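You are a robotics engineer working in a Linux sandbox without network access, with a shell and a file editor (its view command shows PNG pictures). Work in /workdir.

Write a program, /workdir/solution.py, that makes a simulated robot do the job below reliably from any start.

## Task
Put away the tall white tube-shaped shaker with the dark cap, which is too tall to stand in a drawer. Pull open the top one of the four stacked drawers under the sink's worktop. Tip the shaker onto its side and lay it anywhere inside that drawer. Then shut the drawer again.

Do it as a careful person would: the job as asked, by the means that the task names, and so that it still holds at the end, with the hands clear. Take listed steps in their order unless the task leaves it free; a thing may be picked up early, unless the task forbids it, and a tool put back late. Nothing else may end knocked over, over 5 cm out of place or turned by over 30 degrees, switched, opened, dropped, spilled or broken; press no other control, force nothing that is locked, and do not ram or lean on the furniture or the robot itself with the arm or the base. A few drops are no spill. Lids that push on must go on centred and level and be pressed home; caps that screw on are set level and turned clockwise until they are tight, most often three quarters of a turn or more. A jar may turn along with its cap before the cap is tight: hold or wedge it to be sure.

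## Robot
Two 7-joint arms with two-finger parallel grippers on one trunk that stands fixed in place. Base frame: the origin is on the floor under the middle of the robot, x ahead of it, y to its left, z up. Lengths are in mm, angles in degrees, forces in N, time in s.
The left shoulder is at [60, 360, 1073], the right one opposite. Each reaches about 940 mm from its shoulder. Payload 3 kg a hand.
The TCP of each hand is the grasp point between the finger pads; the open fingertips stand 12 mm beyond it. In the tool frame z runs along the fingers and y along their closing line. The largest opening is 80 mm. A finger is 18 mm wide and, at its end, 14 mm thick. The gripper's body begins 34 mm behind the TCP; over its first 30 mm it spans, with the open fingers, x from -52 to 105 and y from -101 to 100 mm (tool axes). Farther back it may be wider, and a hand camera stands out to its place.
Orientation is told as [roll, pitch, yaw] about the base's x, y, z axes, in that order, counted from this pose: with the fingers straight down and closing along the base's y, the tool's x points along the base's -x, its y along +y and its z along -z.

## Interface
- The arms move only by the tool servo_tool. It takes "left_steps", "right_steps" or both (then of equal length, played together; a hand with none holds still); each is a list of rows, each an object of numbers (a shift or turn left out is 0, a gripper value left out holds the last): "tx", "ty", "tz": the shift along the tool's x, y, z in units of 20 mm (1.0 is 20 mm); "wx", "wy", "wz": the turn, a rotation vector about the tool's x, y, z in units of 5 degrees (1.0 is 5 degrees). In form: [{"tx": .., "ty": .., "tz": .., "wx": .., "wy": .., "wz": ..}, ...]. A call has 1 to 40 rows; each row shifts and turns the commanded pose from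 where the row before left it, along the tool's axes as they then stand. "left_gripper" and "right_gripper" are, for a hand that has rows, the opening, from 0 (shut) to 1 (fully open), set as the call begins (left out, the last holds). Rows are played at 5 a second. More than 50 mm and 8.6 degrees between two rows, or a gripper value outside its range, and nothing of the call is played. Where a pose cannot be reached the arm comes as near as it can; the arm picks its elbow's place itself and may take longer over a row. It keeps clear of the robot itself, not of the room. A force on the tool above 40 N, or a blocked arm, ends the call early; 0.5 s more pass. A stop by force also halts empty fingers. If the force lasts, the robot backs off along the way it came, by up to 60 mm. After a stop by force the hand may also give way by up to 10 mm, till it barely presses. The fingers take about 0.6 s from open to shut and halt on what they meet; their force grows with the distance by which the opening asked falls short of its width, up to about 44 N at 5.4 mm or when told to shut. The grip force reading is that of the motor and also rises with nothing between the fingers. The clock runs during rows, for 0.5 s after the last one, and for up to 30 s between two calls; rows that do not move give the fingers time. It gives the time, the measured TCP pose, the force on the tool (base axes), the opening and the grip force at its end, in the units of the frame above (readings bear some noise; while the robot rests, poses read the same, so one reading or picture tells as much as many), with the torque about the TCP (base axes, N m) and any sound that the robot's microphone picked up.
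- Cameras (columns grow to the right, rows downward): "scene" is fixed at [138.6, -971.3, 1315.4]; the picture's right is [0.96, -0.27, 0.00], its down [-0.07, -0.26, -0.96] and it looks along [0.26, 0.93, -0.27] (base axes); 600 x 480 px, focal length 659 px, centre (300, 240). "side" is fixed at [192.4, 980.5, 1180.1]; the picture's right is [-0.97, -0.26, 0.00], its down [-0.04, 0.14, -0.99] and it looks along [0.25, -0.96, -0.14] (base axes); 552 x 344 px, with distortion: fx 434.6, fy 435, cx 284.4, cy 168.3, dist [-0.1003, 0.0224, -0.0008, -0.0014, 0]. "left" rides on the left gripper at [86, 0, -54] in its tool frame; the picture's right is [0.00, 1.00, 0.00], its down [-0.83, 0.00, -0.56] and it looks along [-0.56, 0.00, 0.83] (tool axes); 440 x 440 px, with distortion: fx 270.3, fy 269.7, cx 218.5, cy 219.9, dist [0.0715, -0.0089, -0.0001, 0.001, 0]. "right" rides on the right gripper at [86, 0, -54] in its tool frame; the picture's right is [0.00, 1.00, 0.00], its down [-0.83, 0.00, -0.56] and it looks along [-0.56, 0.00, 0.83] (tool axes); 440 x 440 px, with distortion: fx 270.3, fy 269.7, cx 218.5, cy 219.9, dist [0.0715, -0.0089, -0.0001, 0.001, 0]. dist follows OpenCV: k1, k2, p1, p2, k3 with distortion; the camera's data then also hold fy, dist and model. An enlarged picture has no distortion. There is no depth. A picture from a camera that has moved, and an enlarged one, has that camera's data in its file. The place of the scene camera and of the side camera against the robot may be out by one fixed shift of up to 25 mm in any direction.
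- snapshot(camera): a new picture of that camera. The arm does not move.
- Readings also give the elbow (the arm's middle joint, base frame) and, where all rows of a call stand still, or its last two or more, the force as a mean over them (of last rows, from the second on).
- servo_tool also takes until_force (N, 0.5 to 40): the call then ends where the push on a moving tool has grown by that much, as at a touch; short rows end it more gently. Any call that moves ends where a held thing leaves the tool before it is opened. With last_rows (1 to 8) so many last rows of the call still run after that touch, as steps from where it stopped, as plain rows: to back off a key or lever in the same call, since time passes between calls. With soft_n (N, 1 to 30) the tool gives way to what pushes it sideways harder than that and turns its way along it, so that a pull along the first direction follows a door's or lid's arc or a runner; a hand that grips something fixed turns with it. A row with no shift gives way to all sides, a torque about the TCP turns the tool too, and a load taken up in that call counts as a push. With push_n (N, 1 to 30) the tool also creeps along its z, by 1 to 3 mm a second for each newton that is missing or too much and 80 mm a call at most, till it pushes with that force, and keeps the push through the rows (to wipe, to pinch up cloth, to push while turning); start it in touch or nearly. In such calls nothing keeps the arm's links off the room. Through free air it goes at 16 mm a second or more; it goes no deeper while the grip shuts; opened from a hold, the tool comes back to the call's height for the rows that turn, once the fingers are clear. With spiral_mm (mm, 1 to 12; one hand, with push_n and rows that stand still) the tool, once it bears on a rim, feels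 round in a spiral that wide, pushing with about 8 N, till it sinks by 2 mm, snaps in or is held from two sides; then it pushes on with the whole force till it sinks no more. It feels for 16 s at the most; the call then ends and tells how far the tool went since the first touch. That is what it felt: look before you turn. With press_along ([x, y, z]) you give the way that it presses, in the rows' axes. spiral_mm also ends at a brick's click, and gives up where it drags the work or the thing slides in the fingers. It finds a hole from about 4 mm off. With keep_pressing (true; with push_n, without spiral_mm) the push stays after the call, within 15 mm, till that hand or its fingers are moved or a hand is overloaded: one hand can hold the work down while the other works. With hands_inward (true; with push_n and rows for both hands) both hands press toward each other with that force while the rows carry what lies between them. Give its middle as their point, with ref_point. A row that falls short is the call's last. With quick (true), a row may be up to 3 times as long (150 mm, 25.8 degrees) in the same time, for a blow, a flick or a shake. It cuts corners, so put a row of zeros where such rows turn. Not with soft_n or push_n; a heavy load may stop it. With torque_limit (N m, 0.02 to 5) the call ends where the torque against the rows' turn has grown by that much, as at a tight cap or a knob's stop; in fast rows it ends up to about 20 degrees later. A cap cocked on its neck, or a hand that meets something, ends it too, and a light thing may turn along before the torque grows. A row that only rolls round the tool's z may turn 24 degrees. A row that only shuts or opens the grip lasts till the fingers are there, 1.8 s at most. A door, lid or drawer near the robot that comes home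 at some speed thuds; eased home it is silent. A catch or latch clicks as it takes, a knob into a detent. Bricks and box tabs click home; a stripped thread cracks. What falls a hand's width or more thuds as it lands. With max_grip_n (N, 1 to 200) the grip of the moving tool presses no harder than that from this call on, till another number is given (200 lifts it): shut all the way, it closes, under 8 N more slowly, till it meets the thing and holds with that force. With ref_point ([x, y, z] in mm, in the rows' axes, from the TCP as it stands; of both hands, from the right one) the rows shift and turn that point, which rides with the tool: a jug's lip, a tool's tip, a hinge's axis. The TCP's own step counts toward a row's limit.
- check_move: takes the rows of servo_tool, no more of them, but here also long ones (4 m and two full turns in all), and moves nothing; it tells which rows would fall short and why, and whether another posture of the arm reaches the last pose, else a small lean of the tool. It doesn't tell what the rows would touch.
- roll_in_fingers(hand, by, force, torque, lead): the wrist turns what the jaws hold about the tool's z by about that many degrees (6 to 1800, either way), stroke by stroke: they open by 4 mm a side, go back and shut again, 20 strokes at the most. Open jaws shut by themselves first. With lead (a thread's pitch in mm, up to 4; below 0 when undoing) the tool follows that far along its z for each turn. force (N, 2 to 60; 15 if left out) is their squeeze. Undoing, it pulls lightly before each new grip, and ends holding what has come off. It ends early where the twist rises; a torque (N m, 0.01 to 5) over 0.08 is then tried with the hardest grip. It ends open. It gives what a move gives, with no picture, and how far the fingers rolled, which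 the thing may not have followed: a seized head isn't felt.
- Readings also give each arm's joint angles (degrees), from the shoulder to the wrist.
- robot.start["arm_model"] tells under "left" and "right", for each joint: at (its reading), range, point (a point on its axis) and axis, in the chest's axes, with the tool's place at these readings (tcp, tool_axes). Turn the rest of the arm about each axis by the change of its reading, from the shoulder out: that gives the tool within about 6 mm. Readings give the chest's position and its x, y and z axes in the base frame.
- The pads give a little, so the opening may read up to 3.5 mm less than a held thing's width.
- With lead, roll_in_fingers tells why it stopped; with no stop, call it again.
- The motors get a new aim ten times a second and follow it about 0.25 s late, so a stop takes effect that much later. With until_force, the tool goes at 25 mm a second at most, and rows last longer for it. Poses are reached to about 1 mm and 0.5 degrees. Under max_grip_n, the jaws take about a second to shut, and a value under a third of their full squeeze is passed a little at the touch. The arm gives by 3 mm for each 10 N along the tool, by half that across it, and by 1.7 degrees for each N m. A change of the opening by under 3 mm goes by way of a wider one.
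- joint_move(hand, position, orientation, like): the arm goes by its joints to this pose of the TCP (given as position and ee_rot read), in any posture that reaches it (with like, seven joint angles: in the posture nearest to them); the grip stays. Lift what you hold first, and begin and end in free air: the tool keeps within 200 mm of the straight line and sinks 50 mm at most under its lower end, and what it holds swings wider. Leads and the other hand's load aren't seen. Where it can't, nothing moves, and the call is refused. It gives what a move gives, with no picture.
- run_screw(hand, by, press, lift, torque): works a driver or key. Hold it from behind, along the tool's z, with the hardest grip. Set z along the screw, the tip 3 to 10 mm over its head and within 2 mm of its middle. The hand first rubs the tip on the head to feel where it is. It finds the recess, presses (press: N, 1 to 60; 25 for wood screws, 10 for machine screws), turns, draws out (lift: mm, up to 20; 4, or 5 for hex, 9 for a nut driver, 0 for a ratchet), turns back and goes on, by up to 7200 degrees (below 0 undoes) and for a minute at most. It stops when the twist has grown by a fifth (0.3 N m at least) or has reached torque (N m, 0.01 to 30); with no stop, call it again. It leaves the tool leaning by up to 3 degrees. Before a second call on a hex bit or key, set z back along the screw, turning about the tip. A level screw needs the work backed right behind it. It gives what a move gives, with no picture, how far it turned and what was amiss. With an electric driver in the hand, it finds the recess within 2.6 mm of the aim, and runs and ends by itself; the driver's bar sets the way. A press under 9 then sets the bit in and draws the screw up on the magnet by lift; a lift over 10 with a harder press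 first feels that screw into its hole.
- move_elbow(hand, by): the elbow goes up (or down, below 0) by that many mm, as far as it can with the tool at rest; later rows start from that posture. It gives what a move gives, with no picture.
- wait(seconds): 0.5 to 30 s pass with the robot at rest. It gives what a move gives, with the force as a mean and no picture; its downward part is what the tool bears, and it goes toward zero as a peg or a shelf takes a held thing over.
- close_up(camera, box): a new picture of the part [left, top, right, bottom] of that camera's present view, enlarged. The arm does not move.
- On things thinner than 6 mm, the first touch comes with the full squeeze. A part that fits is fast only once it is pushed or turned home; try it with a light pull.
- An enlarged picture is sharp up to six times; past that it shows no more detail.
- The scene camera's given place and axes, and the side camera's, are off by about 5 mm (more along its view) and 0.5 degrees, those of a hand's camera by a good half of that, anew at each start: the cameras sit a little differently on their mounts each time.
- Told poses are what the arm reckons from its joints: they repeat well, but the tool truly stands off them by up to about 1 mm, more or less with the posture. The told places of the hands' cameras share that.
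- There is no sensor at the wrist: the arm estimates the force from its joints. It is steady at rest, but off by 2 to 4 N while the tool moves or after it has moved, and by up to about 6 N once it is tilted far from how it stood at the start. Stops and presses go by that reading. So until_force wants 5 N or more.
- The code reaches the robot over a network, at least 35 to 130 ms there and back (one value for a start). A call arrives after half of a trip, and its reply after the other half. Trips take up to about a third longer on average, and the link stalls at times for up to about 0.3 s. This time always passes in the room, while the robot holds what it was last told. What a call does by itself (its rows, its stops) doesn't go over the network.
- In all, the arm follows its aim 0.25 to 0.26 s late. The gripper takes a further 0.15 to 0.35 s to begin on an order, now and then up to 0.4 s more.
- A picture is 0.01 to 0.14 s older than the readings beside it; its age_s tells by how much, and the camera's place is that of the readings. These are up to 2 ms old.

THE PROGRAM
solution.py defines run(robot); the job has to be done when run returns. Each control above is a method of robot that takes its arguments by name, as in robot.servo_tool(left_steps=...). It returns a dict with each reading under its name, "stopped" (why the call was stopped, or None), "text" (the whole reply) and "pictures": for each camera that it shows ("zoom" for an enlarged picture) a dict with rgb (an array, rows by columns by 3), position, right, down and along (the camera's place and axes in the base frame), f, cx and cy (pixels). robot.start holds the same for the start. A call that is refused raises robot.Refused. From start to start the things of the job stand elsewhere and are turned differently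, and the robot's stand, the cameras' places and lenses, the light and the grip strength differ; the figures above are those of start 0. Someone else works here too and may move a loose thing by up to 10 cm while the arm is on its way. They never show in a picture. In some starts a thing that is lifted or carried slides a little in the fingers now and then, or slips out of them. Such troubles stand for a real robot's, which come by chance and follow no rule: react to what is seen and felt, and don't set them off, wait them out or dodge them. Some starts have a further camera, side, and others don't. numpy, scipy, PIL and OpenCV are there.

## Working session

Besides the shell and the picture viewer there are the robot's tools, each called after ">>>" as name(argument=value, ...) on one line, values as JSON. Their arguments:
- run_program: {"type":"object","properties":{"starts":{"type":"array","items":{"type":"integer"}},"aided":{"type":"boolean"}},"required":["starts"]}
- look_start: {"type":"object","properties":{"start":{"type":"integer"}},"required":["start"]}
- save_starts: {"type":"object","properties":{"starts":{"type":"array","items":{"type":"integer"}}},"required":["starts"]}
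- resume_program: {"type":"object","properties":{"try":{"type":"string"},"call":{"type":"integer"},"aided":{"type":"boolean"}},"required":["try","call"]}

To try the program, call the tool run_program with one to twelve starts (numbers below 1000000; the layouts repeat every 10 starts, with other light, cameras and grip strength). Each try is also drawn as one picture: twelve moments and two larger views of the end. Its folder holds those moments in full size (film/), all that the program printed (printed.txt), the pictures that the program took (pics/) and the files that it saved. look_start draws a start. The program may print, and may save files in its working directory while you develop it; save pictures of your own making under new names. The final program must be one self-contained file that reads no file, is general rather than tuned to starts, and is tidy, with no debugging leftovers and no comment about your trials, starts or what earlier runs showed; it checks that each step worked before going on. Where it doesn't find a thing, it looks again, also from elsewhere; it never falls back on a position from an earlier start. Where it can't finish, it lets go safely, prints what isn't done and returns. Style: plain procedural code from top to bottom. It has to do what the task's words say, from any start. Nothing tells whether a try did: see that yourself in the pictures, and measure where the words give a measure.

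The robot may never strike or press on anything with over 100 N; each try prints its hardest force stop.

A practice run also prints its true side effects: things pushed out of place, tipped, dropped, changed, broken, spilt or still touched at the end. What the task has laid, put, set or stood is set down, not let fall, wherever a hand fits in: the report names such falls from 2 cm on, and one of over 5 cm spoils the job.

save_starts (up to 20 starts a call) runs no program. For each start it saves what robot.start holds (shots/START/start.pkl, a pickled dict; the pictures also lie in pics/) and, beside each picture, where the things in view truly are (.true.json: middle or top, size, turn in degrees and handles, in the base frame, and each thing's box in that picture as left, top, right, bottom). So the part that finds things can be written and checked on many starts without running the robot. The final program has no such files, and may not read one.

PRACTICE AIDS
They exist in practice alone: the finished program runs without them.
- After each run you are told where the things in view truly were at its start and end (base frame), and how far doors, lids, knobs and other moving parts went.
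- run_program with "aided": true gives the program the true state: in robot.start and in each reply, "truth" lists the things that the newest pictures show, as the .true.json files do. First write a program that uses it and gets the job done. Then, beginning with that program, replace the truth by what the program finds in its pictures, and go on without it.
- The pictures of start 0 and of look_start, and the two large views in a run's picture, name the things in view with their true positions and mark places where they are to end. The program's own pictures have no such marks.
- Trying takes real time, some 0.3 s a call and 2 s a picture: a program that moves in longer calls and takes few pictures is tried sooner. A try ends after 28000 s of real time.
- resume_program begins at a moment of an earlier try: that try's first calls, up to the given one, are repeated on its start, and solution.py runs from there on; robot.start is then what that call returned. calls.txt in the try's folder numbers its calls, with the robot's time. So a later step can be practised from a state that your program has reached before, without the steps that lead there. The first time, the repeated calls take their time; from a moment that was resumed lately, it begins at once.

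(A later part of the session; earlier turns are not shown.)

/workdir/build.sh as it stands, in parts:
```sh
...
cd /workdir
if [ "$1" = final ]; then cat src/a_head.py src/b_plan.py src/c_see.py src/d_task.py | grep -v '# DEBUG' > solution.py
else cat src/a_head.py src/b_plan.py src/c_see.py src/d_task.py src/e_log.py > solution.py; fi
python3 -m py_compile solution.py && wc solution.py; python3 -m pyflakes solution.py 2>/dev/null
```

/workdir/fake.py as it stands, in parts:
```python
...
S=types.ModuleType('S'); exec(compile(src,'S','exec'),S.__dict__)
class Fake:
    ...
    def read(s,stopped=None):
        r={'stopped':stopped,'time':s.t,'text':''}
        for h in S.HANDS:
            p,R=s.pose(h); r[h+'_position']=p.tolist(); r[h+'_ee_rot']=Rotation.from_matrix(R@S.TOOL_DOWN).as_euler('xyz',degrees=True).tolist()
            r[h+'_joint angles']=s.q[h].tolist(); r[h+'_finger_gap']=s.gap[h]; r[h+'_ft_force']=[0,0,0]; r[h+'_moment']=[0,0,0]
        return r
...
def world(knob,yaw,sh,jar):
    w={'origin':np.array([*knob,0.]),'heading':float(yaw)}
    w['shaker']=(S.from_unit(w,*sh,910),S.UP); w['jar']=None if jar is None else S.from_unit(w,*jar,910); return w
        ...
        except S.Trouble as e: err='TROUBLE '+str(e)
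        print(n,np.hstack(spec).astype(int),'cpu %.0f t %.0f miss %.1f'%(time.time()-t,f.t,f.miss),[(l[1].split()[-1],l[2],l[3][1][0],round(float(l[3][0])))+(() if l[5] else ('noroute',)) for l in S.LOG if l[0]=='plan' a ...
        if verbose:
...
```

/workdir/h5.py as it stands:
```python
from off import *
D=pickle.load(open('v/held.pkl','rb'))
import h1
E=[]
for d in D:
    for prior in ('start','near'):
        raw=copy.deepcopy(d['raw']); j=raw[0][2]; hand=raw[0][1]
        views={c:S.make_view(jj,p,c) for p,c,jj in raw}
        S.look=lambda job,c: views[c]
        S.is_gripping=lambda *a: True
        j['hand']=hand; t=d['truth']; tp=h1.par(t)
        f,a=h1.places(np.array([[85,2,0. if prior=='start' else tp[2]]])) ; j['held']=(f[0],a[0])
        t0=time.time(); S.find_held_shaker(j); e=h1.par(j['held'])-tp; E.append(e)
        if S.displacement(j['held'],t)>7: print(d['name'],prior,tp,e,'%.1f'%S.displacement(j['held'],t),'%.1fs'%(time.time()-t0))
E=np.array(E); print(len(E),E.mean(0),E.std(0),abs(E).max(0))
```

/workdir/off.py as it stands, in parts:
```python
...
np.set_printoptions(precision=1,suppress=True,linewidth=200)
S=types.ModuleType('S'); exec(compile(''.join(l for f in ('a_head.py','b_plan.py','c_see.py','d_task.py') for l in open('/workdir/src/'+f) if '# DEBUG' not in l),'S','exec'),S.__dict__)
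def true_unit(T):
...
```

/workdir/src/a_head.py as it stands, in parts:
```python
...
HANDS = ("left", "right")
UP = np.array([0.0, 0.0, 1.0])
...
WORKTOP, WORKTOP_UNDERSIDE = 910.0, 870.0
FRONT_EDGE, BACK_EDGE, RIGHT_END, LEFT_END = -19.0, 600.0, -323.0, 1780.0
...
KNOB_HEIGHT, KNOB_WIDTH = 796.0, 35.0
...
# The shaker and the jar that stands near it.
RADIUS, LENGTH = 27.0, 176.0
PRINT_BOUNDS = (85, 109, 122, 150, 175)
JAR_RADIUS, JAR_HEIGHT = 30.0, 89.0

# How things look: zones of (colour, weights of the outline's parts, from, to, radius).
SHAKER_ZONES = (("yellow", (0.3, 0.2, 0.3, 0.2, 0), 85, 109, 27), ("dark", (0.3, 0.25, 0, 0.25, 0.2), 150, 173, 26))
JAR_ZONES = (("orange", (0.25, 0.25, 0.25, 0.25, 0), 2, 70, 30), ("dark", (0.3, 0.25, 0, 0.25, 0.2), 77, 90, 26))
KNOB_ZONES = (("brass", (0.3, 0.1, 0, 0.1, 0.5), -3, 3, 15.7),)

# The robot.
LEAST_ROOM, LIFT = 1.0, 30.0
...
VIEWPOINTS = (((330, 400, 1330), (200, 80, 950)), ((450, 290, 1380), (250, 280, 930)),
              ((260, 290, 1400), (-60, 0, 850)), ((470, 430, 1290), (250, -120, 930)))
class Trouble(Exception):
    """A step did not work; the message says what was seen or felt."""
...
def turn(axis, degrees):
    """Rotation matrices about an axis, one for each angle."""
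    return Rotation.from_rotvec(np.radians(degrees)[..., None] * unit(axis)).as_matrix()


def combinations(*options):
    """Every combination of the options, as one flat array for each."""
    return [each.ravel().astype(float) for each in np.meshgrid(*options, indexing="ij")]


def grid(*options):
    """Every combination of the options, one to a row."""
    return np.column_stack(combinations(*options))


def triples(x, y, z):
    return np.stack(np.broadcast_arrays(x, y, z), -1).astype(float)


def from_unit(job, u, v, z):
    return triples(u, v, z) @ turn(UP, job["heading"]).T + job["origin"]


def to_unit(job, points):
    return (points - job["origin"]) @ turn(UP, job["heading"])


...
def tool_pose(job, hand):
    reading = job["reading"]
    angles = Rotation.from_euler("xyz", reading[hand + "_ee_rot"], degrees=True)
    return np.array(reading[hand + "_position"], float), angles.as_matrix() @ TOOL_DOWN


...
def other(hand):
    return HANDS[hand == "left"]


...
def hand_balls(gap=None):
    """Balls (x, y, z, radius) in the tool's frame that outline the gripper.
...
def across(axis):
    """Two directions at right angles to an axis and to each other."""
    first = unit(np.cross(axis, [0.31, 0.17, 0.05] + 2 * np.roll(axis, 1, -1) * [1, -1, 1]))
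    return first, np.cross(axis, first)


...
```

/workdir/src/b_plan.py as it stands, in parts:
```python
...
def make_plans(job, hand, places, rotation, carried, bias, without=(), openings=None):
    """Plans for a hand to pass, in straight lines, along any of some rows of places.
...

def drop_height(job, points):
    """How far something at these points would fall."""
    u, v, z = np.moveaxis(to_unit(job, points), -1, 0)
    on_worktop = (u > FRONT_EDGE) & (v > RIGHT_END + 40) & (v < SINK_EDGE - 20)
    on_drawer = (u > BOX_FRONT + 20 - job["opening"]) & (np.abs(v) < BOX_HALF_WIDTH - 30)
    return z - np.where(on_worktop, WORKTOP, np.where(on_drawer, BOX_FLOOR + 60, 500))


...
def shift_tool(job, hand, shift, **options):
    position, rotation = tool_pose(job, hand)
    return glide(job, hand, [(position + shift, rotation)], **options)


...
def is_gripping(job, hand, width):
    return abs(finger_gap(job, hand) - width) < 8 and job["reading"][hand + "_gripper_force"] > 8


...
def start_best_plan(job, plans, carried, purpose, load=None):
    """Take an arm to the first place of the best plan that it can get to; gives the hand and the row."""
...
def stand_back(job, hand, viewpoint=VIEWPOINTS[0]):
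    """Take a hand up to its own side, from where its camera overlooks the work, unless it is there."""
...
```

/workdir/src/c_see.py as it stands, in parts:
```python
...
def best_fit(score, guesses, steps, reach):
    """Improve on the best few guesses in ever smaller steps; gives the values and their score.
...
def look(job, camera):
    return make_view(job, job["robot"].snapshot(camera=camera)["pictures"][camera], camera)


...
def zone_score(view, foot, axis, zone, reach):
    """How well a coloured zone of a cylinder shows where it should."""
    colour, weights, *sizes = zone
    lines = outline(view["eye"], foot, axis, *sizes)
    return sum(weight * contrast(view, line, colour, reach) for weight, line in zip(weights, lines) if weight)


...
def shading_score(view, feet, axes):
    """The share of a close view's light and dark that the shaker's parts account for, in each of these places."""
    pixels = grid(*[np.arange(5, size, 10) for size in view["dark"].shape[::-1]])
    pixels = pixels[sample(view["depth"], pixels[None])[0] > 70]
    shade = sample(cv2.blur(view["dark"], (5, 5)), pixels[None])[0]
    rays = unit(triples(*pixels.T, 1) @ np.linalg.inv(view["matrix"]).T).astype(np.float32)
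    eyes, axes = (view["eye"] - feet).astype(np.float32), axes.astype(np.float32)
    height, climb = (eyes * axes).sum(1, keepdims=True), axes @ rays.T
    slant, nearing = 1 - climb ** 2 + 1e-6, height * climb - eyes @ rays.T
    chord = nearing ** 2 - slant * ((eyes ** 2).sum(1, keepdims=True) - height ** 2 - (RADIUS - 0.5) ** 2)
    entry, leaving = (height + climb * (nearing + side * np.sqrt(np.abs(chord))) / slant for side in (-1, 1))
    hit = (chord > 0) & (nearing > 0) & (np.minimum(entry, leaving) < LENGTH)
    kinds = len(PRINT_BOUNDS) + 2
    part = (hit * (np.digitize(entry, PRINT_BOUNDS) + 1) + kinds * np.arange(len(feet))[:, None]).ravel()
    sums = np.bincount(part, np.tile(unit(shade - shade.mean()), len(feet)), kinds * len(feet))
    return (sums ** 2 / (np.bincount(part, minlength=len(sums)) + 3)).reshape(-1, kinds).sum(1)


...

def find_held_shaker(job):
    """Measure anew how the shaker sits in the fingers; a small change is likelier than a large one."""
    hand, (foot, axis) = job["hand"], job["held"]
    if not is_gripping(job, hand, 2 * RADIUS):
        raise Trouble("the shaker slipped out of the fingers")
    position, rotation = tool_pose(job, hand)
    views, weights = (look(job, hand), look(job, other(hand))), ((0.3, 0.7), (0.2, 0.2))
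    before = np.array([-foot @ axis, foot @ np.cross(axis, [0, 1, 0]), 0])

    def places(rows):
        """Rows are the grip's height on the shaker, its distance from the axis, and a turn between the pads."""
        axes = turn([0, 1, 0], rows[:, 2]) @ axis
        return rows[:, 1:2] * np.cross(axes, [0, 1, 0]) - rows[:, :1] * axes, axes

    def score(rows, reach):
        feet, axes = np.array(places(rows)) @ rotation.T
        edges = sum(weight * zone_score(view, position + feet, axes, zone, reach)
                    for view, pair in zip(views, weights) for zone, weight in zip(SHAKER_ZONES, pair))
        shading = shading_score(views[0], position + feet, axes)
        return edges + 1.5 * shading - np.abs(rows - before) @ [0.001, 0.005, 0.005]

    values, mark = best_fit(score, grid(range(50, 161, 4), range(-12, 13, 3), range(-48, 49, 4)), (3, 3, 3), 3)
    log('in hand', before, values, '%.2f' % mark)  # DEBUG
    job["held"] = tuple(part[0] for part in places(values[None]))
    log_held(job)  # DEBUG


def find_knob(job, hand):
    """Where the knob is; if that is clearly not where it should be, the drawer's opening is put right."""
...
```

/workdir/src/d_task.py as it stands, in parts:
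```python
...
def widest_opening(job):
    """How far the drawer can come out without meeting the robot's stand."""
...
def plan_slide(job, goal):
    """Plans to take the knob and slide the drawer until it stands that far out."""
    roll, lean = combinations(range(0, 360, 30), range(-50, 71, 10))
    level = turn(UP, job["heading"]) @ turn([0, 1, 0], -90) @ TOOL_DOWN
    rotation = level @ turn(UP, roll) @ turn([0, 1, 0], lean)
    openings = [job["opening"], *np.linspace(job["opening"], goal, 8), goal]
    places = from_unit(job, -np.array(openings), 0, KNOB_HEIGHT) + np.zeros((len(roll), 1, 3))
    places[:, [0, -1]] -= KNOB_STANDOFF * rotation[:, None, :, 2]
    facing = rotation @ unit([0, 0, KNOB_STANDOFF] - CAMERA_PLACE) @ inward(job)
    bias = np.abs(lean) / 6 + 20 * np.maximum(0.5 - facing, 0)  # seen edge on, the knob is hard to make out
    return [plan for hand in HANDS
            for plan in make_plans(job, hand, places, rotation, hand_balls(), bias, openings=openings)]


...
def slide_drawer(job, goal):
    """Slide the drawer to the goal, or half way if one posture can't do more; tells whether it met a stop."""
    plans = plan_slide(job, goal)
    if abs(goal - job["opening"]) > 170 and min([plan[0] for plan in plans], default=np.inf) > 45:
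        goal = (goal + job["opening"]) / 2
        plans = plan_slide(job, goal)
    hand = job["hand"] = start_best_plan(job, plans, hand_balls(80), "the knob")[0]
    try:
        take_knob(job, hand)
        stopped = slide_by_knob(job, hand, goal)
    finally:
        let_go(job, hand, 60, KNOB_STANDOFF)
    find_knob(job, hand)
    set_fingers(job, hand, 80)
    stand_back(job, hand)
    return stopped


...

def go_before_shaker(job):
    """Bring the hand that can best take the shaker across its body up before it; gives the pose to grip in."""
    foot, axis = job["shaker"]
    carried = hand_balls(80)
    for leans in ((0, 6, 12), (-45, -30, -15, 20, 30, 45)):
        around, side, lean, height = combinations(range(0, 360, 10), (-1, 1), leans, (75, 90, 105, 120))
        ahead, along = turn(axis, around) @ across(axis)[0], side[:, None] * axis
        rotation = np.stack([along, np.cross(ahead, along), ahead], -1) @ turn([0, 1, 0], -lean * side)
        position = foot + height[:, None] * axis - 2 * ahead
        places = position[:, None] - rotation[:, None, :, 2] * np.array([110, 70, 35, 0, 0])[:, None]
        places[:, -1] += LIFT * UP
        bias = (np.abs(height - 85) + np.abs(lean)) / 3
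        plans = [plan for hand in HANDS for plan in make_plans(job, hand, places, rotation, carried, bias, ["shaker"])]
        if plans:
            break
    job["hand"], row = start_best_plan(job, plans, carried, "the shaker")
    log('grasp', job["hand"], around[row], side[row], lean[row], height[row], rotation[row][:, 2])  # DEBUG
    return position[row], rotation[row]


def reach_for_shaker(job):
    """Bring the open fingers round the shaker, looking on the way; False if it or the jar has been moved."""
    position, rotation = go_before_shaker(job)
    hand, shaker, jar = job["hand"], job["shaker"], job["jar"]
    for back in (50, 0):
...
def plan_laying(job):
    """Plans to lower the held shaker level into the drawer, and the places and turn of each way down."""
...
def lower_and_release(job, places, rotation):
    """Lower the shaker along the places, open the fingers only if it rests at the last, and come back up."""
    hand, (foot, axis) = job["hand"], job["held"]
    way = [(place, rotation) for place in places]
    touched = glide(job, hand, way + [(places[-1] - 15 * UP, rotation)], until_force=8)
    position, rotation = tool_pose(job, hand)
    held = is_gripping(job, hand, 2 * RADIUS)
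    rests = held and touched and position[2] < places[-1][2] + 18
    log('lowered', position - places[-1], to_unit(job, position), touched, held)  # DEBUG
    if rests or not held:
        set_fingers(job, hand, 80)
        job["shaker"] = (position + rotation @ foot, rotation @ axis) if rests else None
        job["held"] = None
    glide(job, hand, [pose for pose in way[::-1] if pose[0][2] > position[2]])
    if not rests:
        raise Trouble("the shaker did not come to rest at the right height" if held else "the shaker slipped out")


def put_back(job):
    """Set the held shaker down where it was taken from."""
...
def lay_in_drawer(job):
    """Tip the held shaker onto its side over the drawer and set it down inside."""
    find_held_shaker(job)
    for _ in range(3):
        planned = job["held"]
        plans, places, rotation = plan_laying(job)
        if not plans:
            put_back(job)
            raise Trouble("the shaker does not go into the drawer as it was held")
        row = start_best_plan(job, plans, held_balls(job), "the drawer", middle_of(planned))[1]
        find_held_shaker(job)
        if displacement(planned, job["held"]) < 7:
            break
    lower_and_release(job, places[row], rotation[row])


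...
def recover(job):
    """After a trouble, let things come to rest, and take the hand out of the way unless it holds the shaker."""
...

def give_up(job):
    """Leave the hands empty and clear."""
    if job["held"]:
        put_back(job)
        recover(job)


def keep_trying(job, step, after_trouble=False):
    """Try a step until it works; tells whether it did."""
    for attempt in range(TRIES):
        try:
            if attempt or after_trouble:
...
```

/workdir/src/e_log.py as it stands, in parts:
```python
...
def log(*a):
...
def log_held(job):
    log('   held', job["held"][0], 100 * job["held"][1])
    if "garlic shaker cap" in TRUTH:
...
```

```bash
cd /workdir && cat > ed.py <<'EOF'
def sub(f, a, b):
    s=open(f).read(); assert s.count(a)==1, (f,s.count(a),a); open(f,'w').write(s.replace(a,b))
def fn(f, name, text):
    s=open(f).read(); i=s.index('def '+name+'('); j=s.find('\n\n\n',i); j=len(s)-1 if j<0 else j
    open(f,'w').write(s[:i]+text.strip('\n')+s[j:])
A,B,C,D,E=['/workdir/src/'+x for x in ('a_head.py','b_plan.py','c_see.py','d_task.py','e_log.py')]
EOF
python3 - <<'EOF'
from ed import *
sub(A,'PRINT_BOUNDS = (85, 109, 122, 150, 175)\n','')
sub(A,'''SHAKER_ZONES = (("yellow", (0.3, 0.2, 0.3, 0.2, 0), 85, 109, 27), ("dark", (0.3, 0.25, 0, 0.25, 0.2), 150, 173, 26))
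''','''SHAKER_ZONES = (("yellow", (0.3, 0.2, 0.3, 0.2, 0), 85, 109, 27), ("dark", (0.3, 0.25, 0, 0.25, 0.2), 149, 172, 26.5))
''')
sub(A,'''KNOB_ZONES = (("brass", (0.3, 0.1, 0, 0.1, 0.5), -3, 3, 15.7),)
''','''KNOB_ZONES = (("brass", (0.3, 0.1, 0, 0.1, 0.5), -3, 3, 15.7),)
SHADE_BOUNDS = (85, 109, 122, 149, 172)  # heights on the shaker at which its shade changes
''')
s=open(C).read().replace('PRINT_BOUNDS','SHADE_BOUNDS'); open(C,'w').write(s)
sub(C,'''(np.minimum(entry, leaving) < LENGTH)''','''(np.minimum(entry, leaving) < LENGTH) & (np.maximum(entry, leaving) > 0)''')
fn(C,'find_held_shaker','''
def find_held_shaker(job):
    """Measure anew how the shaker sits in the fingers; only gravity is likely to have changed that."""
    hand, (foot, axis) = job["hand"], job["held"]
    if not is_gripping(job, hand, 2 * RADIUS):
        raise Trouble("the shaker slipped out of the fingers")
    position, rotation = tool_pose(job, hand)
    views, weights = (look(job, hand), look(job, other(hand))), ((0.3, 0.7), (0.2, 0.2))
    before = np.array([-foot @ axis, foot @ np.cross(axis, [0, 1, 0]), 0])
    doubt = (0.001, 0.03, 0.03) if (rotation @ axis)[2] > 0.7 else (0.001, 0.005, 0.006)

    def places(rows):
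        """A row is the grip's height on the shaker, how far its axis lies beyond the grip, and its turn."""
        axes = turn([0, 1, 0], rows[:, 2]) @ axis
        return rows[:, 1:2] * np.cross(axes, [0, 1, 0]) - rows[:, :1] * axes, axes

    def score(rows, reach):
        feet, axes = np.array(places(rows)) @ rotation.T
        edges = sum(weight * zone_score(view, position + feet, axes, zone, reach)
                    for view, pair in zip(views, weights) for zone, weight in zip(SHAKER_ZONES, pair))
        unlikely = np.abs(rows - before) @ doubt + 0.03 * np.maximum(1 - rows[:, 1], 0)
        return edges + 1.5 * shading_score(views[0], position + feet, axes) - unlikely

    values, mark = best_fit(score, grid(range(50, 161, 4), range(-1, 18, 3), range(-48, 49, 4)), (3, 3, 3), 3)
    log('in hand', before, values, '%.2f' % mark)  # DEBUG
    job["held"] = tuple(part[0] for part in places(values[None]))
    log_held(job)  # DEBUG
''')
sub(C,'''    values, mark = best_fit(score, grid(range(50, 161, 4), range(-1, 18, 3), range(-48, 49, 4)), (3, 3, 3), 3)
    log('in hand', before, values, '%.2f' % mark)  # DEBUG''','''    values, _ = best_fit(score, grid(range(50, 161, 4), range(-1, 18, 3), range(-48, 49, 4)), (3, 3, 3), 3)
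    log('in hand', before, values, '%.2f' % _)  # DEBUG''')
sub(D,'''        around, side, lean, height = combinations(range(0, 360, 10), (-1, 1), leans, (75, 90, 105, 120))
        ahead, along = turn(axis, around) @ across(axis)[0], side[:, None] * axis
        rotation = np.stack([along, np.cross(ahead, along), ahead], -1) @ turn([0, 1, 0], -lean * side)
''','''        around, lean, height = combinations(range(0, 360, 10), leans, (75, 90, 105, 120))
        ahead = turn(axis, around) @ across(axis)[0]
        rotation = triples(axis, np.cross(ahead, axis), ahead) @ turn([0, 1, 0], -lean)  # the camera faces the cap
''')
sub(D,"around[row], side[row], lean[row]","around[row], lean[row]")
sub(D,"places[-1] - 15 * UP","places[-1] - 45 * UP")
fn(D,'give_up','''
def give_up(job):
    """Leave the hands empty and clear; a held shaker goes back to its place, or else down where it is."""
    if job["held"]:
        try:
            put_back(job)
        except Trouble:
            shift_tool(job, job["hand"], -300 * UP, until_force=8)
        job["held"] = None
        recover(job)
''')
EOF
./build.sh; python3 h5.py; sed -n 1,200p src/c_fake.py
```

```text
 1167  7464 58051 solution.py
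011_start30/23_left near [90.1  4.3  0.2] [ 0.3 -2.1 -3.3] 7.3 0.5s
011_start31/21_left start [121.5   0.9  -0.2] [-0.1  3.2  6.9] 17.8 0.4s
011_start31/21_left near [121.5   0.9  -0.2] [-0.1  3.3  6.9] 18.1 0.4s
011_start34/21_left near [90.3  4.3 -0.3] [ 0.1 -2.2 -3. ] 7.0 0.5s
011_start35/17_left start [116.2   2.5   0.6] [-5.5 -3.2 -0. ] 8.4 0.4s
011_start35/17_left near [116.2   2.5   0.6] [-5.6 -3.   0.2] 8.2 0.5s
011_start35/19_left start [116.5   2.1   0.6] [2.  2.4 2.7] 9.7 0.4s
011_start35/19_left near [116.5   2.1   0.6] [2.  2.7 3. ] 10.5 0.4s
011_start38/19_right start [120.    3.7  12.1] [ -2.4  -1.  -12.1] 26.2 0.4s
011_start39/25_left start [113.8   4.5   8.3] [ 3.2 -1.4 -2.9] 8.0 0.6s
011_start39/27_left start [117.3   5.7  16.2] [ 3.  -2.  -2.6] 8.1 0.5s
011_start39/27_left near [117.3   5.7  16.2] [5.4 1.1 2.9] 8.8 0.4s
006_start5/09_log_left near [90.2  0.4 -0.1] [ 5.2 -1.3 -5.7] 11.7 0.4s
006_start8/11_log_right near [119.    2.4   6.2] [-2.9 -1.3 -3.2] 8.3 0.4s
007_start10/10_log_left start [85.3  9.7  0.5] [  4.2  -6.5 -10.4] 22.9 0.4s
007_start10/10_log_left near [85.3  9.7  0.5] [ 0.1 -4.  -2.7] 8.0 0.4s
007_start18/11_log_right near [122.1   1.    5.6] [-2.5 -0.1 -3.1] 7.0 0.4s
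92 [-0.2 -0.9 -1.3] [2.1 1.4 2.3] [ 5.6  6.5 12.1]

np.set_printoptions(precision=1, suppress=True, linewidth=200)
LOG=[]; WORLD={}
def log(*a): LOG.append(a)
def truth_log(job): pass
def find_unit(job):
    job.update({k:WORLD[k] for k in ('origin','heading','shaker','jar')})
def survey(job): pass
def find_knob(job,hand): pass
def find_shaker_near(job,hand): pass
def find_in_hand(job,hand): pass
```

```bash
cd /workdir && cat > src/c_fake.py <<'EOF'

np.set_printoptions(precision=1, suppress=True, linewidth=200)
LOG=[]; WORLD={}
def log(*a): LOG.append(a)
def log_order(*a): pass
def log_shaker(*a): pass
def find_unit(job):
    job.update({k:WORLD[k] for k in ('origin','heading')})
    for hand in HANDS: stand_back(job, hand, (VIEWPOINTS[0][0], (100, RIGHT_END + 160, WORKTOP)))
def survey(job):
    for hand in HANDS: stand_back(job, hand)
    job.update({k:WORLD[k] for k in ('shaker','jar')})
def find_knob(job,hand): return from_unit(job,-job['opening'],0,KNOB_HEIGHT)
def look(*a): pass
def find_jar(*a): pass
def find_shaker_again(job,views): pass
def find_held_shaker(job): pass
EOF
sed -i "s/r\[h+'_ft_force'\]=\[0,0,0\]/r[h+'_gripper_force']=30 if s.gap[h] in (34.2,51.) else 0; r[h+'_ft_force']=[0,0,0]/; s/for l in S.LOG if l\[0\]=='plan' and 'view' not in l\[1\]\]/for l in S.LOG if l[0]=='plan' and 'view' not in l[1]]/" fake.py
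python3 - <<'EOF'
from ed import *
sub('/workdir/fake.py',"(l[1].split()[-1],l[2],l[3][1][0],round(float(l[3][0])))+(() if l[5] else ('noroute',))","(l[1].split()[-1],l[2],l[4][0],round(float(l[3])))+(() if l[7] else ('noroute',))")
sub('/workdir/fake.py',"[l[1:] for l in S.LOG if l[0]=='PRINT']","[l[1] for l in S.LOG if l[0]=='PRINT' and 'lies in' not in l[1]][-2:]")
EOF
(timeout 560 python3 fake.py $(seq 0 2 39) > v/f0.txt 2>&1 & timeout 560 python3 fake.py $(seq 1 2 39) > v/f1.txt 2>&1; wait); sort -n v/f0.txt v/f1.txt | sed "s/'//g" | cut -c1-260
```

```text
0 [594 -29   0 137 146 206 -14] cpu 7 t 132 miss 0.0 [(knob, 63, l, 36), (knob, 188, l, 30), (shaker, 2333, l, 15), (drawer, 1416, l, 10), (knob, 74, l, 32), (knob, 62, l, 32)] [] 
1 [ 644 -178    0  262  205  306 -100] cpu 8 t 147 miss 0.0 [(knob, 192, l, 37), (knob, 156, l, 25), (shaker, 1150, l, 24), (drawer, 1490, l, 14), (knob, 139, l, 23), (knob, 152, l, 32)] [] 
2 [ 688  506   45   54  -58  190 -200] cpu 4 t 84 miss 0.0 [(knob, 440, l, 20), (shaker, 1261, l, 13), (drawer, 1322, l, 11), (knob, 375, l, 19)] [] 
3 [ 494 -129    0  362  342  394 -101] cpu 6 t 128 miss 0.0 [(knob, 26, l, 47), (knob, 53, l, 37), (shaker, 626, l, 20), (drawer, 1318, l, 14), (knob, 25, l, 39), (knob, 29, l, 43)] [] 
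4 [ 544 -179    0  345  249  365 -101] cpu 7 t 144 miss 0.0 [(knob, 26, l, 48), (knob, 24, l, 58), (shaker, 1444, l, 19), (drawer, 1607, l, 13), (knob, 7, l, 54), (knob, 37, l, 30)] [] 
5 [ 688  506   45  260  148  200 -150] cpu 4 t 84 miss 0.0 [(knob, 354, l, 21), (shaker, 1153, l, 18), (drawer, 1306, l, 14), (knob, 284, l, 22)] [] 
6 [ 844 -129    0   54  153  250 -100] cpu 4 t 101 miss 0.0 [(knob, 151, r, 34), (shaker, 1664, l, 20), (drawer, 951, l, 11), (knob, 86, r, 26)] [] 
7 [ 544 -178    0  211  325  206   92] cpu 7 t 140 miss 0.0 [(knob, 24, l, 48), (knob, 25, l, 57), (shaker, 1868, l, 15), (drawer, 1688, l, 9), (knob, 14, l, 50), (knob, 67, l, 45)] [] 
8 [541 -87 -45 244 170 206  40] cpu 6 t 103 miss 0.0 [(knob, 518, r, 18), (knob, 226, r, 30), (shaker, 2265, r, 32), (drawer, 317, r, 76), (knob, 92, l, 43)] [] 
9 [ 694 -128    0  204  301  206  -65] cpu 6 t 117 miss 0.0 [(knob, 64, l, 36), (shaker, 990, l, 18), (drawer, 1410, l, 13), (knob, 161, l, 20), (knob, 540, l, 16)] [] 
10 [ 594 -221    0  314  288  402 -159] cpu 7 t 146 miss 0.0 [(knob, 62, l, 35), (knob, 21, l, 53), (shaker, 893, l, 20), (drawer, 1573, l, 13), (knob, 24, l, 52), (knob, 36, l, 38)] [] 
11 [ 494 -221    0  261 -135  190  170] cpu 9 t 129 miss 0.0 [(knob, 4, l, 103), (knob, 1, l, 140), (shaker, 1295, r, 14), (was, 37, r, 36), (was, 36, r, 36), (was, 38, r, 36), (was, 39, r, 36), (was, 38, r, 36), (was, 39, r, 36), (was, 37, r, 36)] [Trouble: t
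12 [506 476  45 140  71 272 -23] cpu 4 t 87 miss 0.0 [(knob, 120, l, 38), (shaker, 980, l, 10), (drawer, 236, l, 96), (knob, 101, l, 42)] [] 
13 [ 741  141   20   51  333  416 -100] cpu 5 t 94 miss 0.0 [(knob, 240, l, 31), (shaker, 1236, l, 14), (drawer, 1662, l, 10), (knob, 132, l, 35)] [] 
14 [ 530  157  -20  308   61  287 -124] cpu 3 t 36 miss 0.0 [(knob, 29, l, 119)] [Trouble: no clear way was found to the knob., Not done:] 
15 [ 641 -415  -20  171 -126  304 -159] cpu 6 t 144 miss 0.0 [(knob, 158, r, 38), (knob, 172, l, 48), (shaker, 1133, r, 16), (drawer, 634, r, 17), (knob, 164, l, 41), (knob, 119, r, 38)] [] 
16 [ 682  299   45   83   34  318 -211] cpu 5 t 88 miss 0.0 [(knob, 562, l, 15), (shaker, 1084, l, 13), (drawer, 1275, l, 10), (knob, 620, l, 14)] [] 
17 [ 794 -121    0   52  -55  195  -26] cpu 8 t 138 miss 0.0 [(knob, 404, r, 23), (knob, 426, l, 23), (shaker, 1226, r, 16), (drawer, 1378, r, 10), (knob, 406, l, 18), (knob, 493, r, 20)] [] 
18 [ 619  -35  -20  148 -106  412   17] cpu 8 t 135 miss 0.0 [(knob, 179, r, 33), (knob, 341, r, 17), (shaker, 2127, r, 15), (drawer, 1240, r, 10), (knob, 139, r, 22), (knob, 227, r, 28)] [] 
19 [ 541  653   45  276  138  180 -150] cpu 4 t 89 miss 0.0 [(knob, 134, l, 38), (shaker, 975, l, 18), (drawer, 448, l, 25), (knob, 20, l, 43)] [] 
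20 [ 572  -18  -20   93  127  260 -190] cpu 7 t 134 miss 0.0 [(knob, 115, r, 30), (knob, 105, r, 20), (shaker, 2309, l, 13), (drawer, 994, l, 14), (knob, 156, r, 18), (knob, 126, r, 29)] [] 
21 [ 706  235   20  123  303  339 -127] cpu 5 t 91 miss 0.0 [(knob, 147, l, 40), (shaker, 1088, l, 15), (drawer, 1444, l, 11), (knob, 116, l, 40)] [] 
22 [600  89  20  81 196 274 195] cpu 4 t 91 miss 0.0 [(knob, 45, l, 43), (shaker, 1771, l, 12), (drawer, 1148, l, 10), (knob, 17, l, 45)] [] 
23 [744  29   0  95 -90 326 138] cpu 6 t 96 miss 0.0 [(knob, 98, r, 39), (shaker, 2118, r, 18), (drawer, 1383, r, 11), (knob, 54, r, 35)] [] 
24 [ 694 -321    0   80  244  371   79] cpu 9 t 148 miss 0.0 [(knob, 143, r, 35), (knob, 46, l, 62), (shaker, 2294, r, 18), (drawer, 1082, r, 16), (knob, 57, l, 67, noroute), (knob, 57, l, 67, noroute), (knob, 57, l, 68, noroute), (knob, 57, l, 75), (knob, 81,
25 [ 544 -371    0  325  -86  211  102] cpu 3 t 39 miss 0.0 [(knob, 8, r, 121)] [Trouble: no clear way was found to the knob., Not done:] 
26 [ 581 -287  -20   74  228  370   10] cpu 6 t 138 miss 0.0 [(knob, 99, l, 45), (knob, 78, l, 24), (shaker, 1950, r, 14), (drawer, 303, r, 19), (knob, 68, l, 21), (knob, 101, l, 39)] [] 
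27 [744 179   0  92  22 401 112] cpu 8 t 135 miss 0.0 [(knob, 435, l, 27), (knob, 230, r, 25), (shaker, 885, l, 18), (drawer, 1415, l, 11), (knob, 265, r, 21), (knob, 565, l, 21)] [] 
28 [ 723 -470  -45  318 -133  164  -82] cpu 4 t 86 miss 0.0 [(knob, 526, r, 17), (shaker, 548, r, 26), (drawer, 792, r, 14), (knob, 65, r, 20)] [] 
29 [578 294  20 316 365 314  38] cpu 6 t 137 miss 0.0 [(knob, 189, l, 40), (knob, 122, r, 26), (shaker, 1012, l, 18), (drawer, 456, l, 23), (knob, 129, r, 20), (knob, 203, r, 42)] [] 
30 [ 544 -221    0   82  164  361  144] cpu 7 t 145 miss 0.0 [(knob, 17, l, 53), (knob, 6, l, 94), (shaker, 2397, r, 13), (drawer, 11, r, 52), (knob, 3, l, 82, noroute), (knob, 3, l, 97), (knob, 18, l, 42)] [] 
31 [ 647  617   45  285  100  333 -203] cpu 5 t 89 miss 0.0 [(knob, 237, l, 26), (shaker, 823, l, 21), (drawer, 1439, l, 18), (knob, 164, l, 29)] [] 
32 [ 299 -824  -45  285  290  274  -87] cpu 5 t 152 miss 0.0 [(knob, 7, r, 57), (knob, 2, r, 162), (shaker, 872, r, 20), (drawer, 92, r, 39), (knob, 5, r, 94), (knob, 11, r, 53)] [] 
33 [ 694  329    0  234   79  258 -190] cpu 8 t 148 miss 0.0 [(knob, 107, l, 36), (knob, 51, r, 52), (shaker, 1035, l, 19), (drawer, 1436, l, 20), (knob, 56, r, 58, noroute), (knob, 56, r, 60), (knob, 69, l, 35)] [] 
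34 [444 279   0 135 195 281 111] cpu 1 t 8 miss 0.0 [] [Trouble: no clear way was found to the knob., Not done:] 
35 [794 179   0  77 221 189  96] cpu 8 t 133 miss 0.0 [(knob, 236, l, 26), (knob, 429, r, 23), (shaker, 1254, l, 17), (drawer, 1545, l, 11), (knob, 347, r, 19), (knob, 179, l, 26)] [] 
36 [544  29   0 119 -65 215  18] cpu 6 t 135 miss 0.0 [(knob, 55, r, 47), (knob, 97, r, 50), (shaker, 2321, r, 15), (drawer, 1062, r, 11), (knob, 69, r, 53), (knob, 76, r, 39)] [] 
37 [ 794 -121    0   74  222  236  -31] cpu 8 t 137 miss 0.0 [(knob, 404, r, 23), (knob, 426, l, 23), (shaker, 1367, l, 19), (drawer, 1510, l, 10), (knob, 371, l, 20), (knob, 598, r, 17)] [] 
38 [ 644  129    0  302  186  402 -203] cpu 5 t 123 miss 0.0 [(knob, 241, r, 33), (knob, 248, r, 20), (shaker, 1118, l, 18), (drawer, 779, l, 20), (knob, 29, r, 43)] [] 
39 [713 -69 -20  98  12 306 112] cpu 6 t 95 miss 0.0 [(knob, 108, r, 31), (shaker, 2419, r, 17), (drawer, 1455, r, 10), (knob, 64, r, 38)] [] 
```

```bash
cd /workdir && cat > map.py <<'EOF'
from fake import *
def mkjob(knob,yaw):
    w=world(knob,yaw,(200,200),None); f=Fake(0,w); S.WORLD.update(w)
    job={"robot":f,"reading":f.read(),"random":np.random.default_rng(0),"arms":f.arms,"origin":None,"heading":0.,"opening":0.,"shaker":None,"jar":None,"hand":None,"held":None,"taken from":None,"laid":False}
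    S.find_unit(job); S.survey(job); job['shaker']=None
    return job,f
def best(p): return '%3.0f'%min(x[0] for x in p) if p else '  -'
if __name__=='__main__':
  yaw=float(sys.argv[1])
  for u in eval(sys.argv[2]):
    line='%4d '%u
    for v in eval(sys.argv[3]):
        knob=S.turn(S.UP,yaw)[:2,:2]@[u,-v]; w=world(knob,yaw,(0,0),None)
        corners=S.to_unit(w,np.array([[160,490,0],[160,-490,0.]])); W=S.widest_opening(w)
        if W<240 or not all((c[0]<-30 or c[1]<-380) for c in corners) or min(np.hypot(knob[0]-60,knob[1]-y) for y in (360,-360))>860: line+='| %-20s'%''; continue
        try: job,f=mkjob(knob,yaw)
        except S.Trouble: line+='| %-20s'%'noview'; continue
        a=best(S.plan_slide(job,W/2)); job['opening']=W/2; b=best(S.plan_slide(job,W)); job['opening']=W
        job['held']=(np.array([-90.,0,2]),np.array([1.,0,0])); L=''
        for h in S.HANDS:
            job['hand']=h; f.gap[h]=51.; job['reading']=f.read(); L+=best(S.plan_laying(job)[0])+' '; f.gap[h]=80.
        line+='| %3.0f %s %s %s'%(W,a,b,L)
    print(line,flush=True)
EOF
(echo 'yaw 0; v = 29,129,179,229,279,329,429'; timeout 570 python3 map.py 0 "(444,494,544,594,644,744,844)" "(29,129,179,229,279,329,429)" > v/m0.txt 2>&1 & timeout 570 python3 map.py 45 "(444,494,544,644,744,844,944)" "(-321,-171,-21,129,229,329,429)" > v/m1.txt 2>&1; wait); cat v/m0.txt; echo 'yaw 45; v= -321,-171,-21,129,229,329,429'; cat v/m1.txt
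```

```text
yaw 0; v = 29,129,179,229,279,329,429
 444 | 299  77  94  16  17 | 299  66  82  13  45 | 299   - 102  14   - | 299   -   -  15   - | 299   -   -  16   - | 299   -   -  17   - | 299   -   -  22   - 
 494 | 300  57  93  14  15 | 300  47  40  13  28 | 300  64  79  14  42 | 300 105   -  15   - | 300 106   -  16   - | 300 145   -  18   - | 300 112   -  32   - 
 544 | 300  50  53  12  14 | 300  31  40  13  17 | 300  49  53  15  28 | 300  58  97  16  43 | 300 102   -  17   - | 300 113   -  18   - | 300  51   -  32   - 
 594 | 300  36  32  11  12 | 300  32  32  13  14 | 300  34  34  15  15 | 300  40  53  16  26 | 300  74  61  18  35 | 300  97   -  19  45 | 300  50   -  24  36 
 644 | 300  34  26  11  10 | 300  33  22  15  10 | 300  36  25  15  11 | 300  39  36  16  13 | 300  58  47  18  19 | 300  53 100  20  24 | 300  43  74  24  19 
 744 | 300  21  21  13  12 | 300  23  23  15  10 | 300  25  23  16   9 | 300  28  26  18   8 | 300  29  34  19   7 | 300  32  61  22   6 | 300  34  55   -   7 
 844 | 300  37  20  15  13 | 300  27  23  17  11 | 300  27  27  19  11 | 300  26  34  22  10 | 300  27  35   -  10 | 300  28  33   -   9 | 300  27  34   -  10 
yaw 45; v= -321,-171,-21,129,229,329,429
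 444 |                     |                     |                     |                     |                     |                     |                     
 494 |                     |                     |                     |                     |                     | 300  17  31  10  11 | 300  19  23  13  10 
 544 |                     |                     |                     |                     | 261  13  14  46  47 | 300  17  20   9  13 | 300  19  21  12  12 
 644 |                     |                     |                     | 261  19  18  46  51 | 300  15  17   9  16 | 300  17  18   9  15 | 300  20  20  12  14 
 744 | 300 111 213   -   - | 300  48   -   -   - | 300  30  37  30   - | 300  17  18  10   - | 300  14  14   7   - | 300  17  18   9   - | 300  19  20  12   - 
 844 | 300  43 163  18   - | 300  39 128  31   - | 300  27  36  12   - | 300  16  18   7   - | 300  15  16   8   - | 300  17  17  10   - | 300  25  20  13   - 
 944 | 300  33  56  13   - | 300  27  43  12   - | 300  18  27   9   - | 300  15  16   9   - | 300  17  15  11   - | 300  25  18  12   - |                     
```

```bash
cd /workdir && cat > map2.py <<'EOF'
from map import *
def plan(job,goal,rolls,leans,n=8):
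    roll, lean = S.combinations(rolls, leans)
    level = S.turn(S.UP, job["heading"]) @ S.turn([0, 1, 0], -90) @ S.TOOL_DOWN
    rotation = level @ S.turn(S.UP, roll) @ S.turn([0, 1, 0], lean)
    openings = [job["opening"], *np.linspace(job["opening"], goal, n), goal]
    places = S.from_unit(job, -np.array(openings), 0, 796) + np.zeros((len(roll), 1, 3))
    places[:, [0, -1]] -= 55 * rotation[:, None, :, 2]
    P=[p for hand in S.HANDS for p in S.make_plans(job, hand, places, rotation, S.hand_balls(), np.abs(lean)/6, openings=openings)]
    if not P: return '%22s'%'-'
    c,h,r,q=min(P,key=lambda p:p[0]); return '%3d %3.0f %s r%3.0f l%3.0f   '%(len(P),c,h[0],roll[r],lean[r])
for u,v in eval(sys.argv[1]):
    job,f=mkjob((u,-v),0); line='%d %d '%(u,v)
    for a,b in ((0,150),(150,300),(130,260)):
        job['opening']=a
        line+='| '+plan(job,b,range(0,360,30),range(-50,71,10))+plan(job,b,range(0,360,15),range(-80,81,8))
    print(line,flush=True)
EOF
python3 map2.py "(444,29),(444,129),(444,179),(494,29),(494,179),(494,229),(494,279)" > v/m0.txt & python3 map2.py "(544,179),(544,229),(544,279),(544,329),(594,279),(594,329),(644,329)"; wait; cat v/m0.txt
```

```text
544 179 |  39  49 l r180 l-10    29  33 l r180 l -8   |  16  49 l r150 l-40   192  42 l r165 l-48   |  42  31 l r150 l-30   258  33 l r150 l-32   
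544 229 |  22  58 l r300 l 20    23  49 l r315 l 16   |   5  87 l r150 l-50   159  53 l r165 l-72   |  24  66 l r150 l-40   260  45 l r180 l-72   
544 279 |  18 102 l r300 l 30    16  73 l r120 l-16   |                      -100  68 l r165 l-80   |   9  88 l r150 l-50   193  54 l r165 l-72   
544 329 |  12 113 l r300 l 30     7 120 r r120 l 56   |                      - 58  69 l r165 l-80   |                      -149  55 l r165 l-72   
594 279 |  43  74 l r120 l-10    32  58 l r315 l 16   |  11  61 l r330 l 50   236  46 l r180 l-72   |  26  51 l r150 l-40   193  46 l r180 l-72   
594 329 |  45  97 r r150 l 50    43  64 r r165 l 48   |                      -147  55 l r165 l-72   |  12  74 l r300 l 40   186  48 l r180 l-72   
644 329 |  76  53 r r180 l 40    34  64 r r135 l 48   |  16  59 l r300 l 40   163  48 l r180 l-72   |  71  47 l r300 l 30   143  46 l r165 l-56   
444 29 |   6  78 l r180 l-10     9 108 l r195 l -8   |  23  85 l r210 l-50   162  56 l r195 l-48   |  50  84 l r210 l-50   208  50 l r195 l-40   
444 129 |   7  67 l r180 l-10    13  90 l r180 l -8   |   8 100 l r180 l-50    99  32 l r180 l-56   |  24  31 l r180 l-50   135  31 l r180 l-56   
444 179 |                      -  3 105 l r165 l -8   |   1 120 l r150 l-50    58  56 l r165 l-72   |   6  82 l r330 l 50   103  42 l r165 l-56   
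494 29 |  30  57 l r180 l-10    47  43 l r195 l -8   |  43  84 l r210 l-50   234  50 l r195 l-40   |  65  52 l r210 l-40   355  43 l r195 l-32   
494 179 |  12  64 l r180 l-10    40  39 l r180 l -8   |  10  79 l r330 l 50   100  42 l r165 l-56   |  10  55 l r330 l 50   199  41 l r165 l-48   
494 229 |   3 105 l r300 l 30     7 104 l r315 l 32   |   1 141 l r330 l 60    80  67 l r165 l-80   |   3  87 l r150 l-50   150  53 l r165 l-72   
494 279 |   3 106 l r300 l 30     4 108 l r300 l 32   |                      - 18 100 l r150 l-80   |                      - 95  68 l r165 l-80   
```

```bash
cd /workdir && python3 - <<'EOF'
from ed import *
sub(D,"roll, lean = combinations(range(0, 360, 30), range(-50, 71, 10))","roll, lean = combinations(range(0, 360, 15), range(-80, 73, 8))")
fn(D,'go_before_shaker','''
def go_before_shaker(job):
    """Bring the hand that can best take the shaker and lay it down up before it; gives the pose to grip in."""
    foot, axis = job["shaker"]
    carried, plans, laying_cost = hand_balls(80), [], {}
    for hand in HANDS:
        holding = {**job, "hand": hand, "shaker": None, "held": (triples(-GRIP_HEIGHT, 0, 0), triples(1, 0, 0))}
        laying_cost[hand] = min(least_cost(plan_laying(holding)[0]), 500)
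    for leans in ((0, 6, 12), (-45, -30, -15, 20, 30, 45)):
        around, lean, height = combinations(range(0, 360, 10), leans, GRIP_HEIGHT + np.array([-10, 0, 15, 30]))
        ahead = turn(axis, around) @ across(axis)[0]
        rotation = triples(axis, np.cross(ahead, axis), ahead) @ turn([0, 1, 0], -lean)  # the camera faces the cap
        position = foot + height[:, None] * axis - 2 * ahead
        places = position[:, None] - rotation[:, None, :, 2] * np.array([110, 70, 35, 0, 0])[:, None]
        places[:, -1] += LIFT * UP
        bias = (np.abs(height - GRIP_HEIGHT) + np.abs(lean)) / 3
        plans = [plan for hand in HANDS
                 for plan in make_plans(job, hand, places, rotation, carried, bias + laying_cost[hand], ["shaker"])]
        if least_cost(plans) < 500:
            break
    job["hand"], row = start_best_plan(job, plans, carried, "the shaker")
    log('grasp', job["hand"], around[row], lean[row], height[row], rotation[row][:, 2], laying_cost)  # DEBUG
    return position[row], rotation[row]
''')
sub(D,"carried, plans, laying_cost = hand_balls(80), [], {}","carried, laying_cost = hand_balls(80), {}")
sub(D,"min([plan[0] for plan in plans], default=np.inf) > 45","least_cost(plans) > 45")
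sub(B,'''def drop_height(job, points):''','''def least_cost(plans):
    return min((plan[0] for plan in plans), default=np.inf)


def drop_height(job, points):''')
sub(A,"RADIUS, LENGTH = 27.0, 176.0","RADIUS, LENGTH, GRIP_HEIGHT = 27.0, 176.0, 88.0")
EOF
python3 - <<'EOF'
import re
s=open('/workdir/src/c_see.py').read(); print(s[s.index('def find_knob'):])
EOF
```

```text
def find_knob(job, hand):
    """Where the knob is; if that is clearly not where it should be, the drawer's opening is put right."""
    views, expected = [], -job["opening"]

    def score(rows, reach):
        doubt = np.minimum(np.linalg.norm(rows - [expected, 0], axis=1) / 100, 0.2)
        return thing_score(views, from_unit(job, *rows.T, KNOB_HEIGHT), -inward(job), KNOB_ZONES, reach) - doubt

    for camera, farthest, needed in ((hand, expected + 41, 0.3), (other(hand), 20, 0.2)):
        views.append(look(job, camera))
        (u, v), mark = best_fit(score, grid(np.arange(expected - 40, farthest, 4), range(-24, 25, 4)), (3, 3), 4)
        log('knob seen', hand, expected, u, v, '%.2f' % mark)  # DEBUG
        if mark > needed:
            if abs(u - expected) > 9:
                job["opening"] = max(-u, 0.0)
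            return from_unit(job, (u - job["opening"]) / 2, v / 2, KNOB_HEIGHT)
    raise Trouble("the drawer's knob is not to be seen")
```

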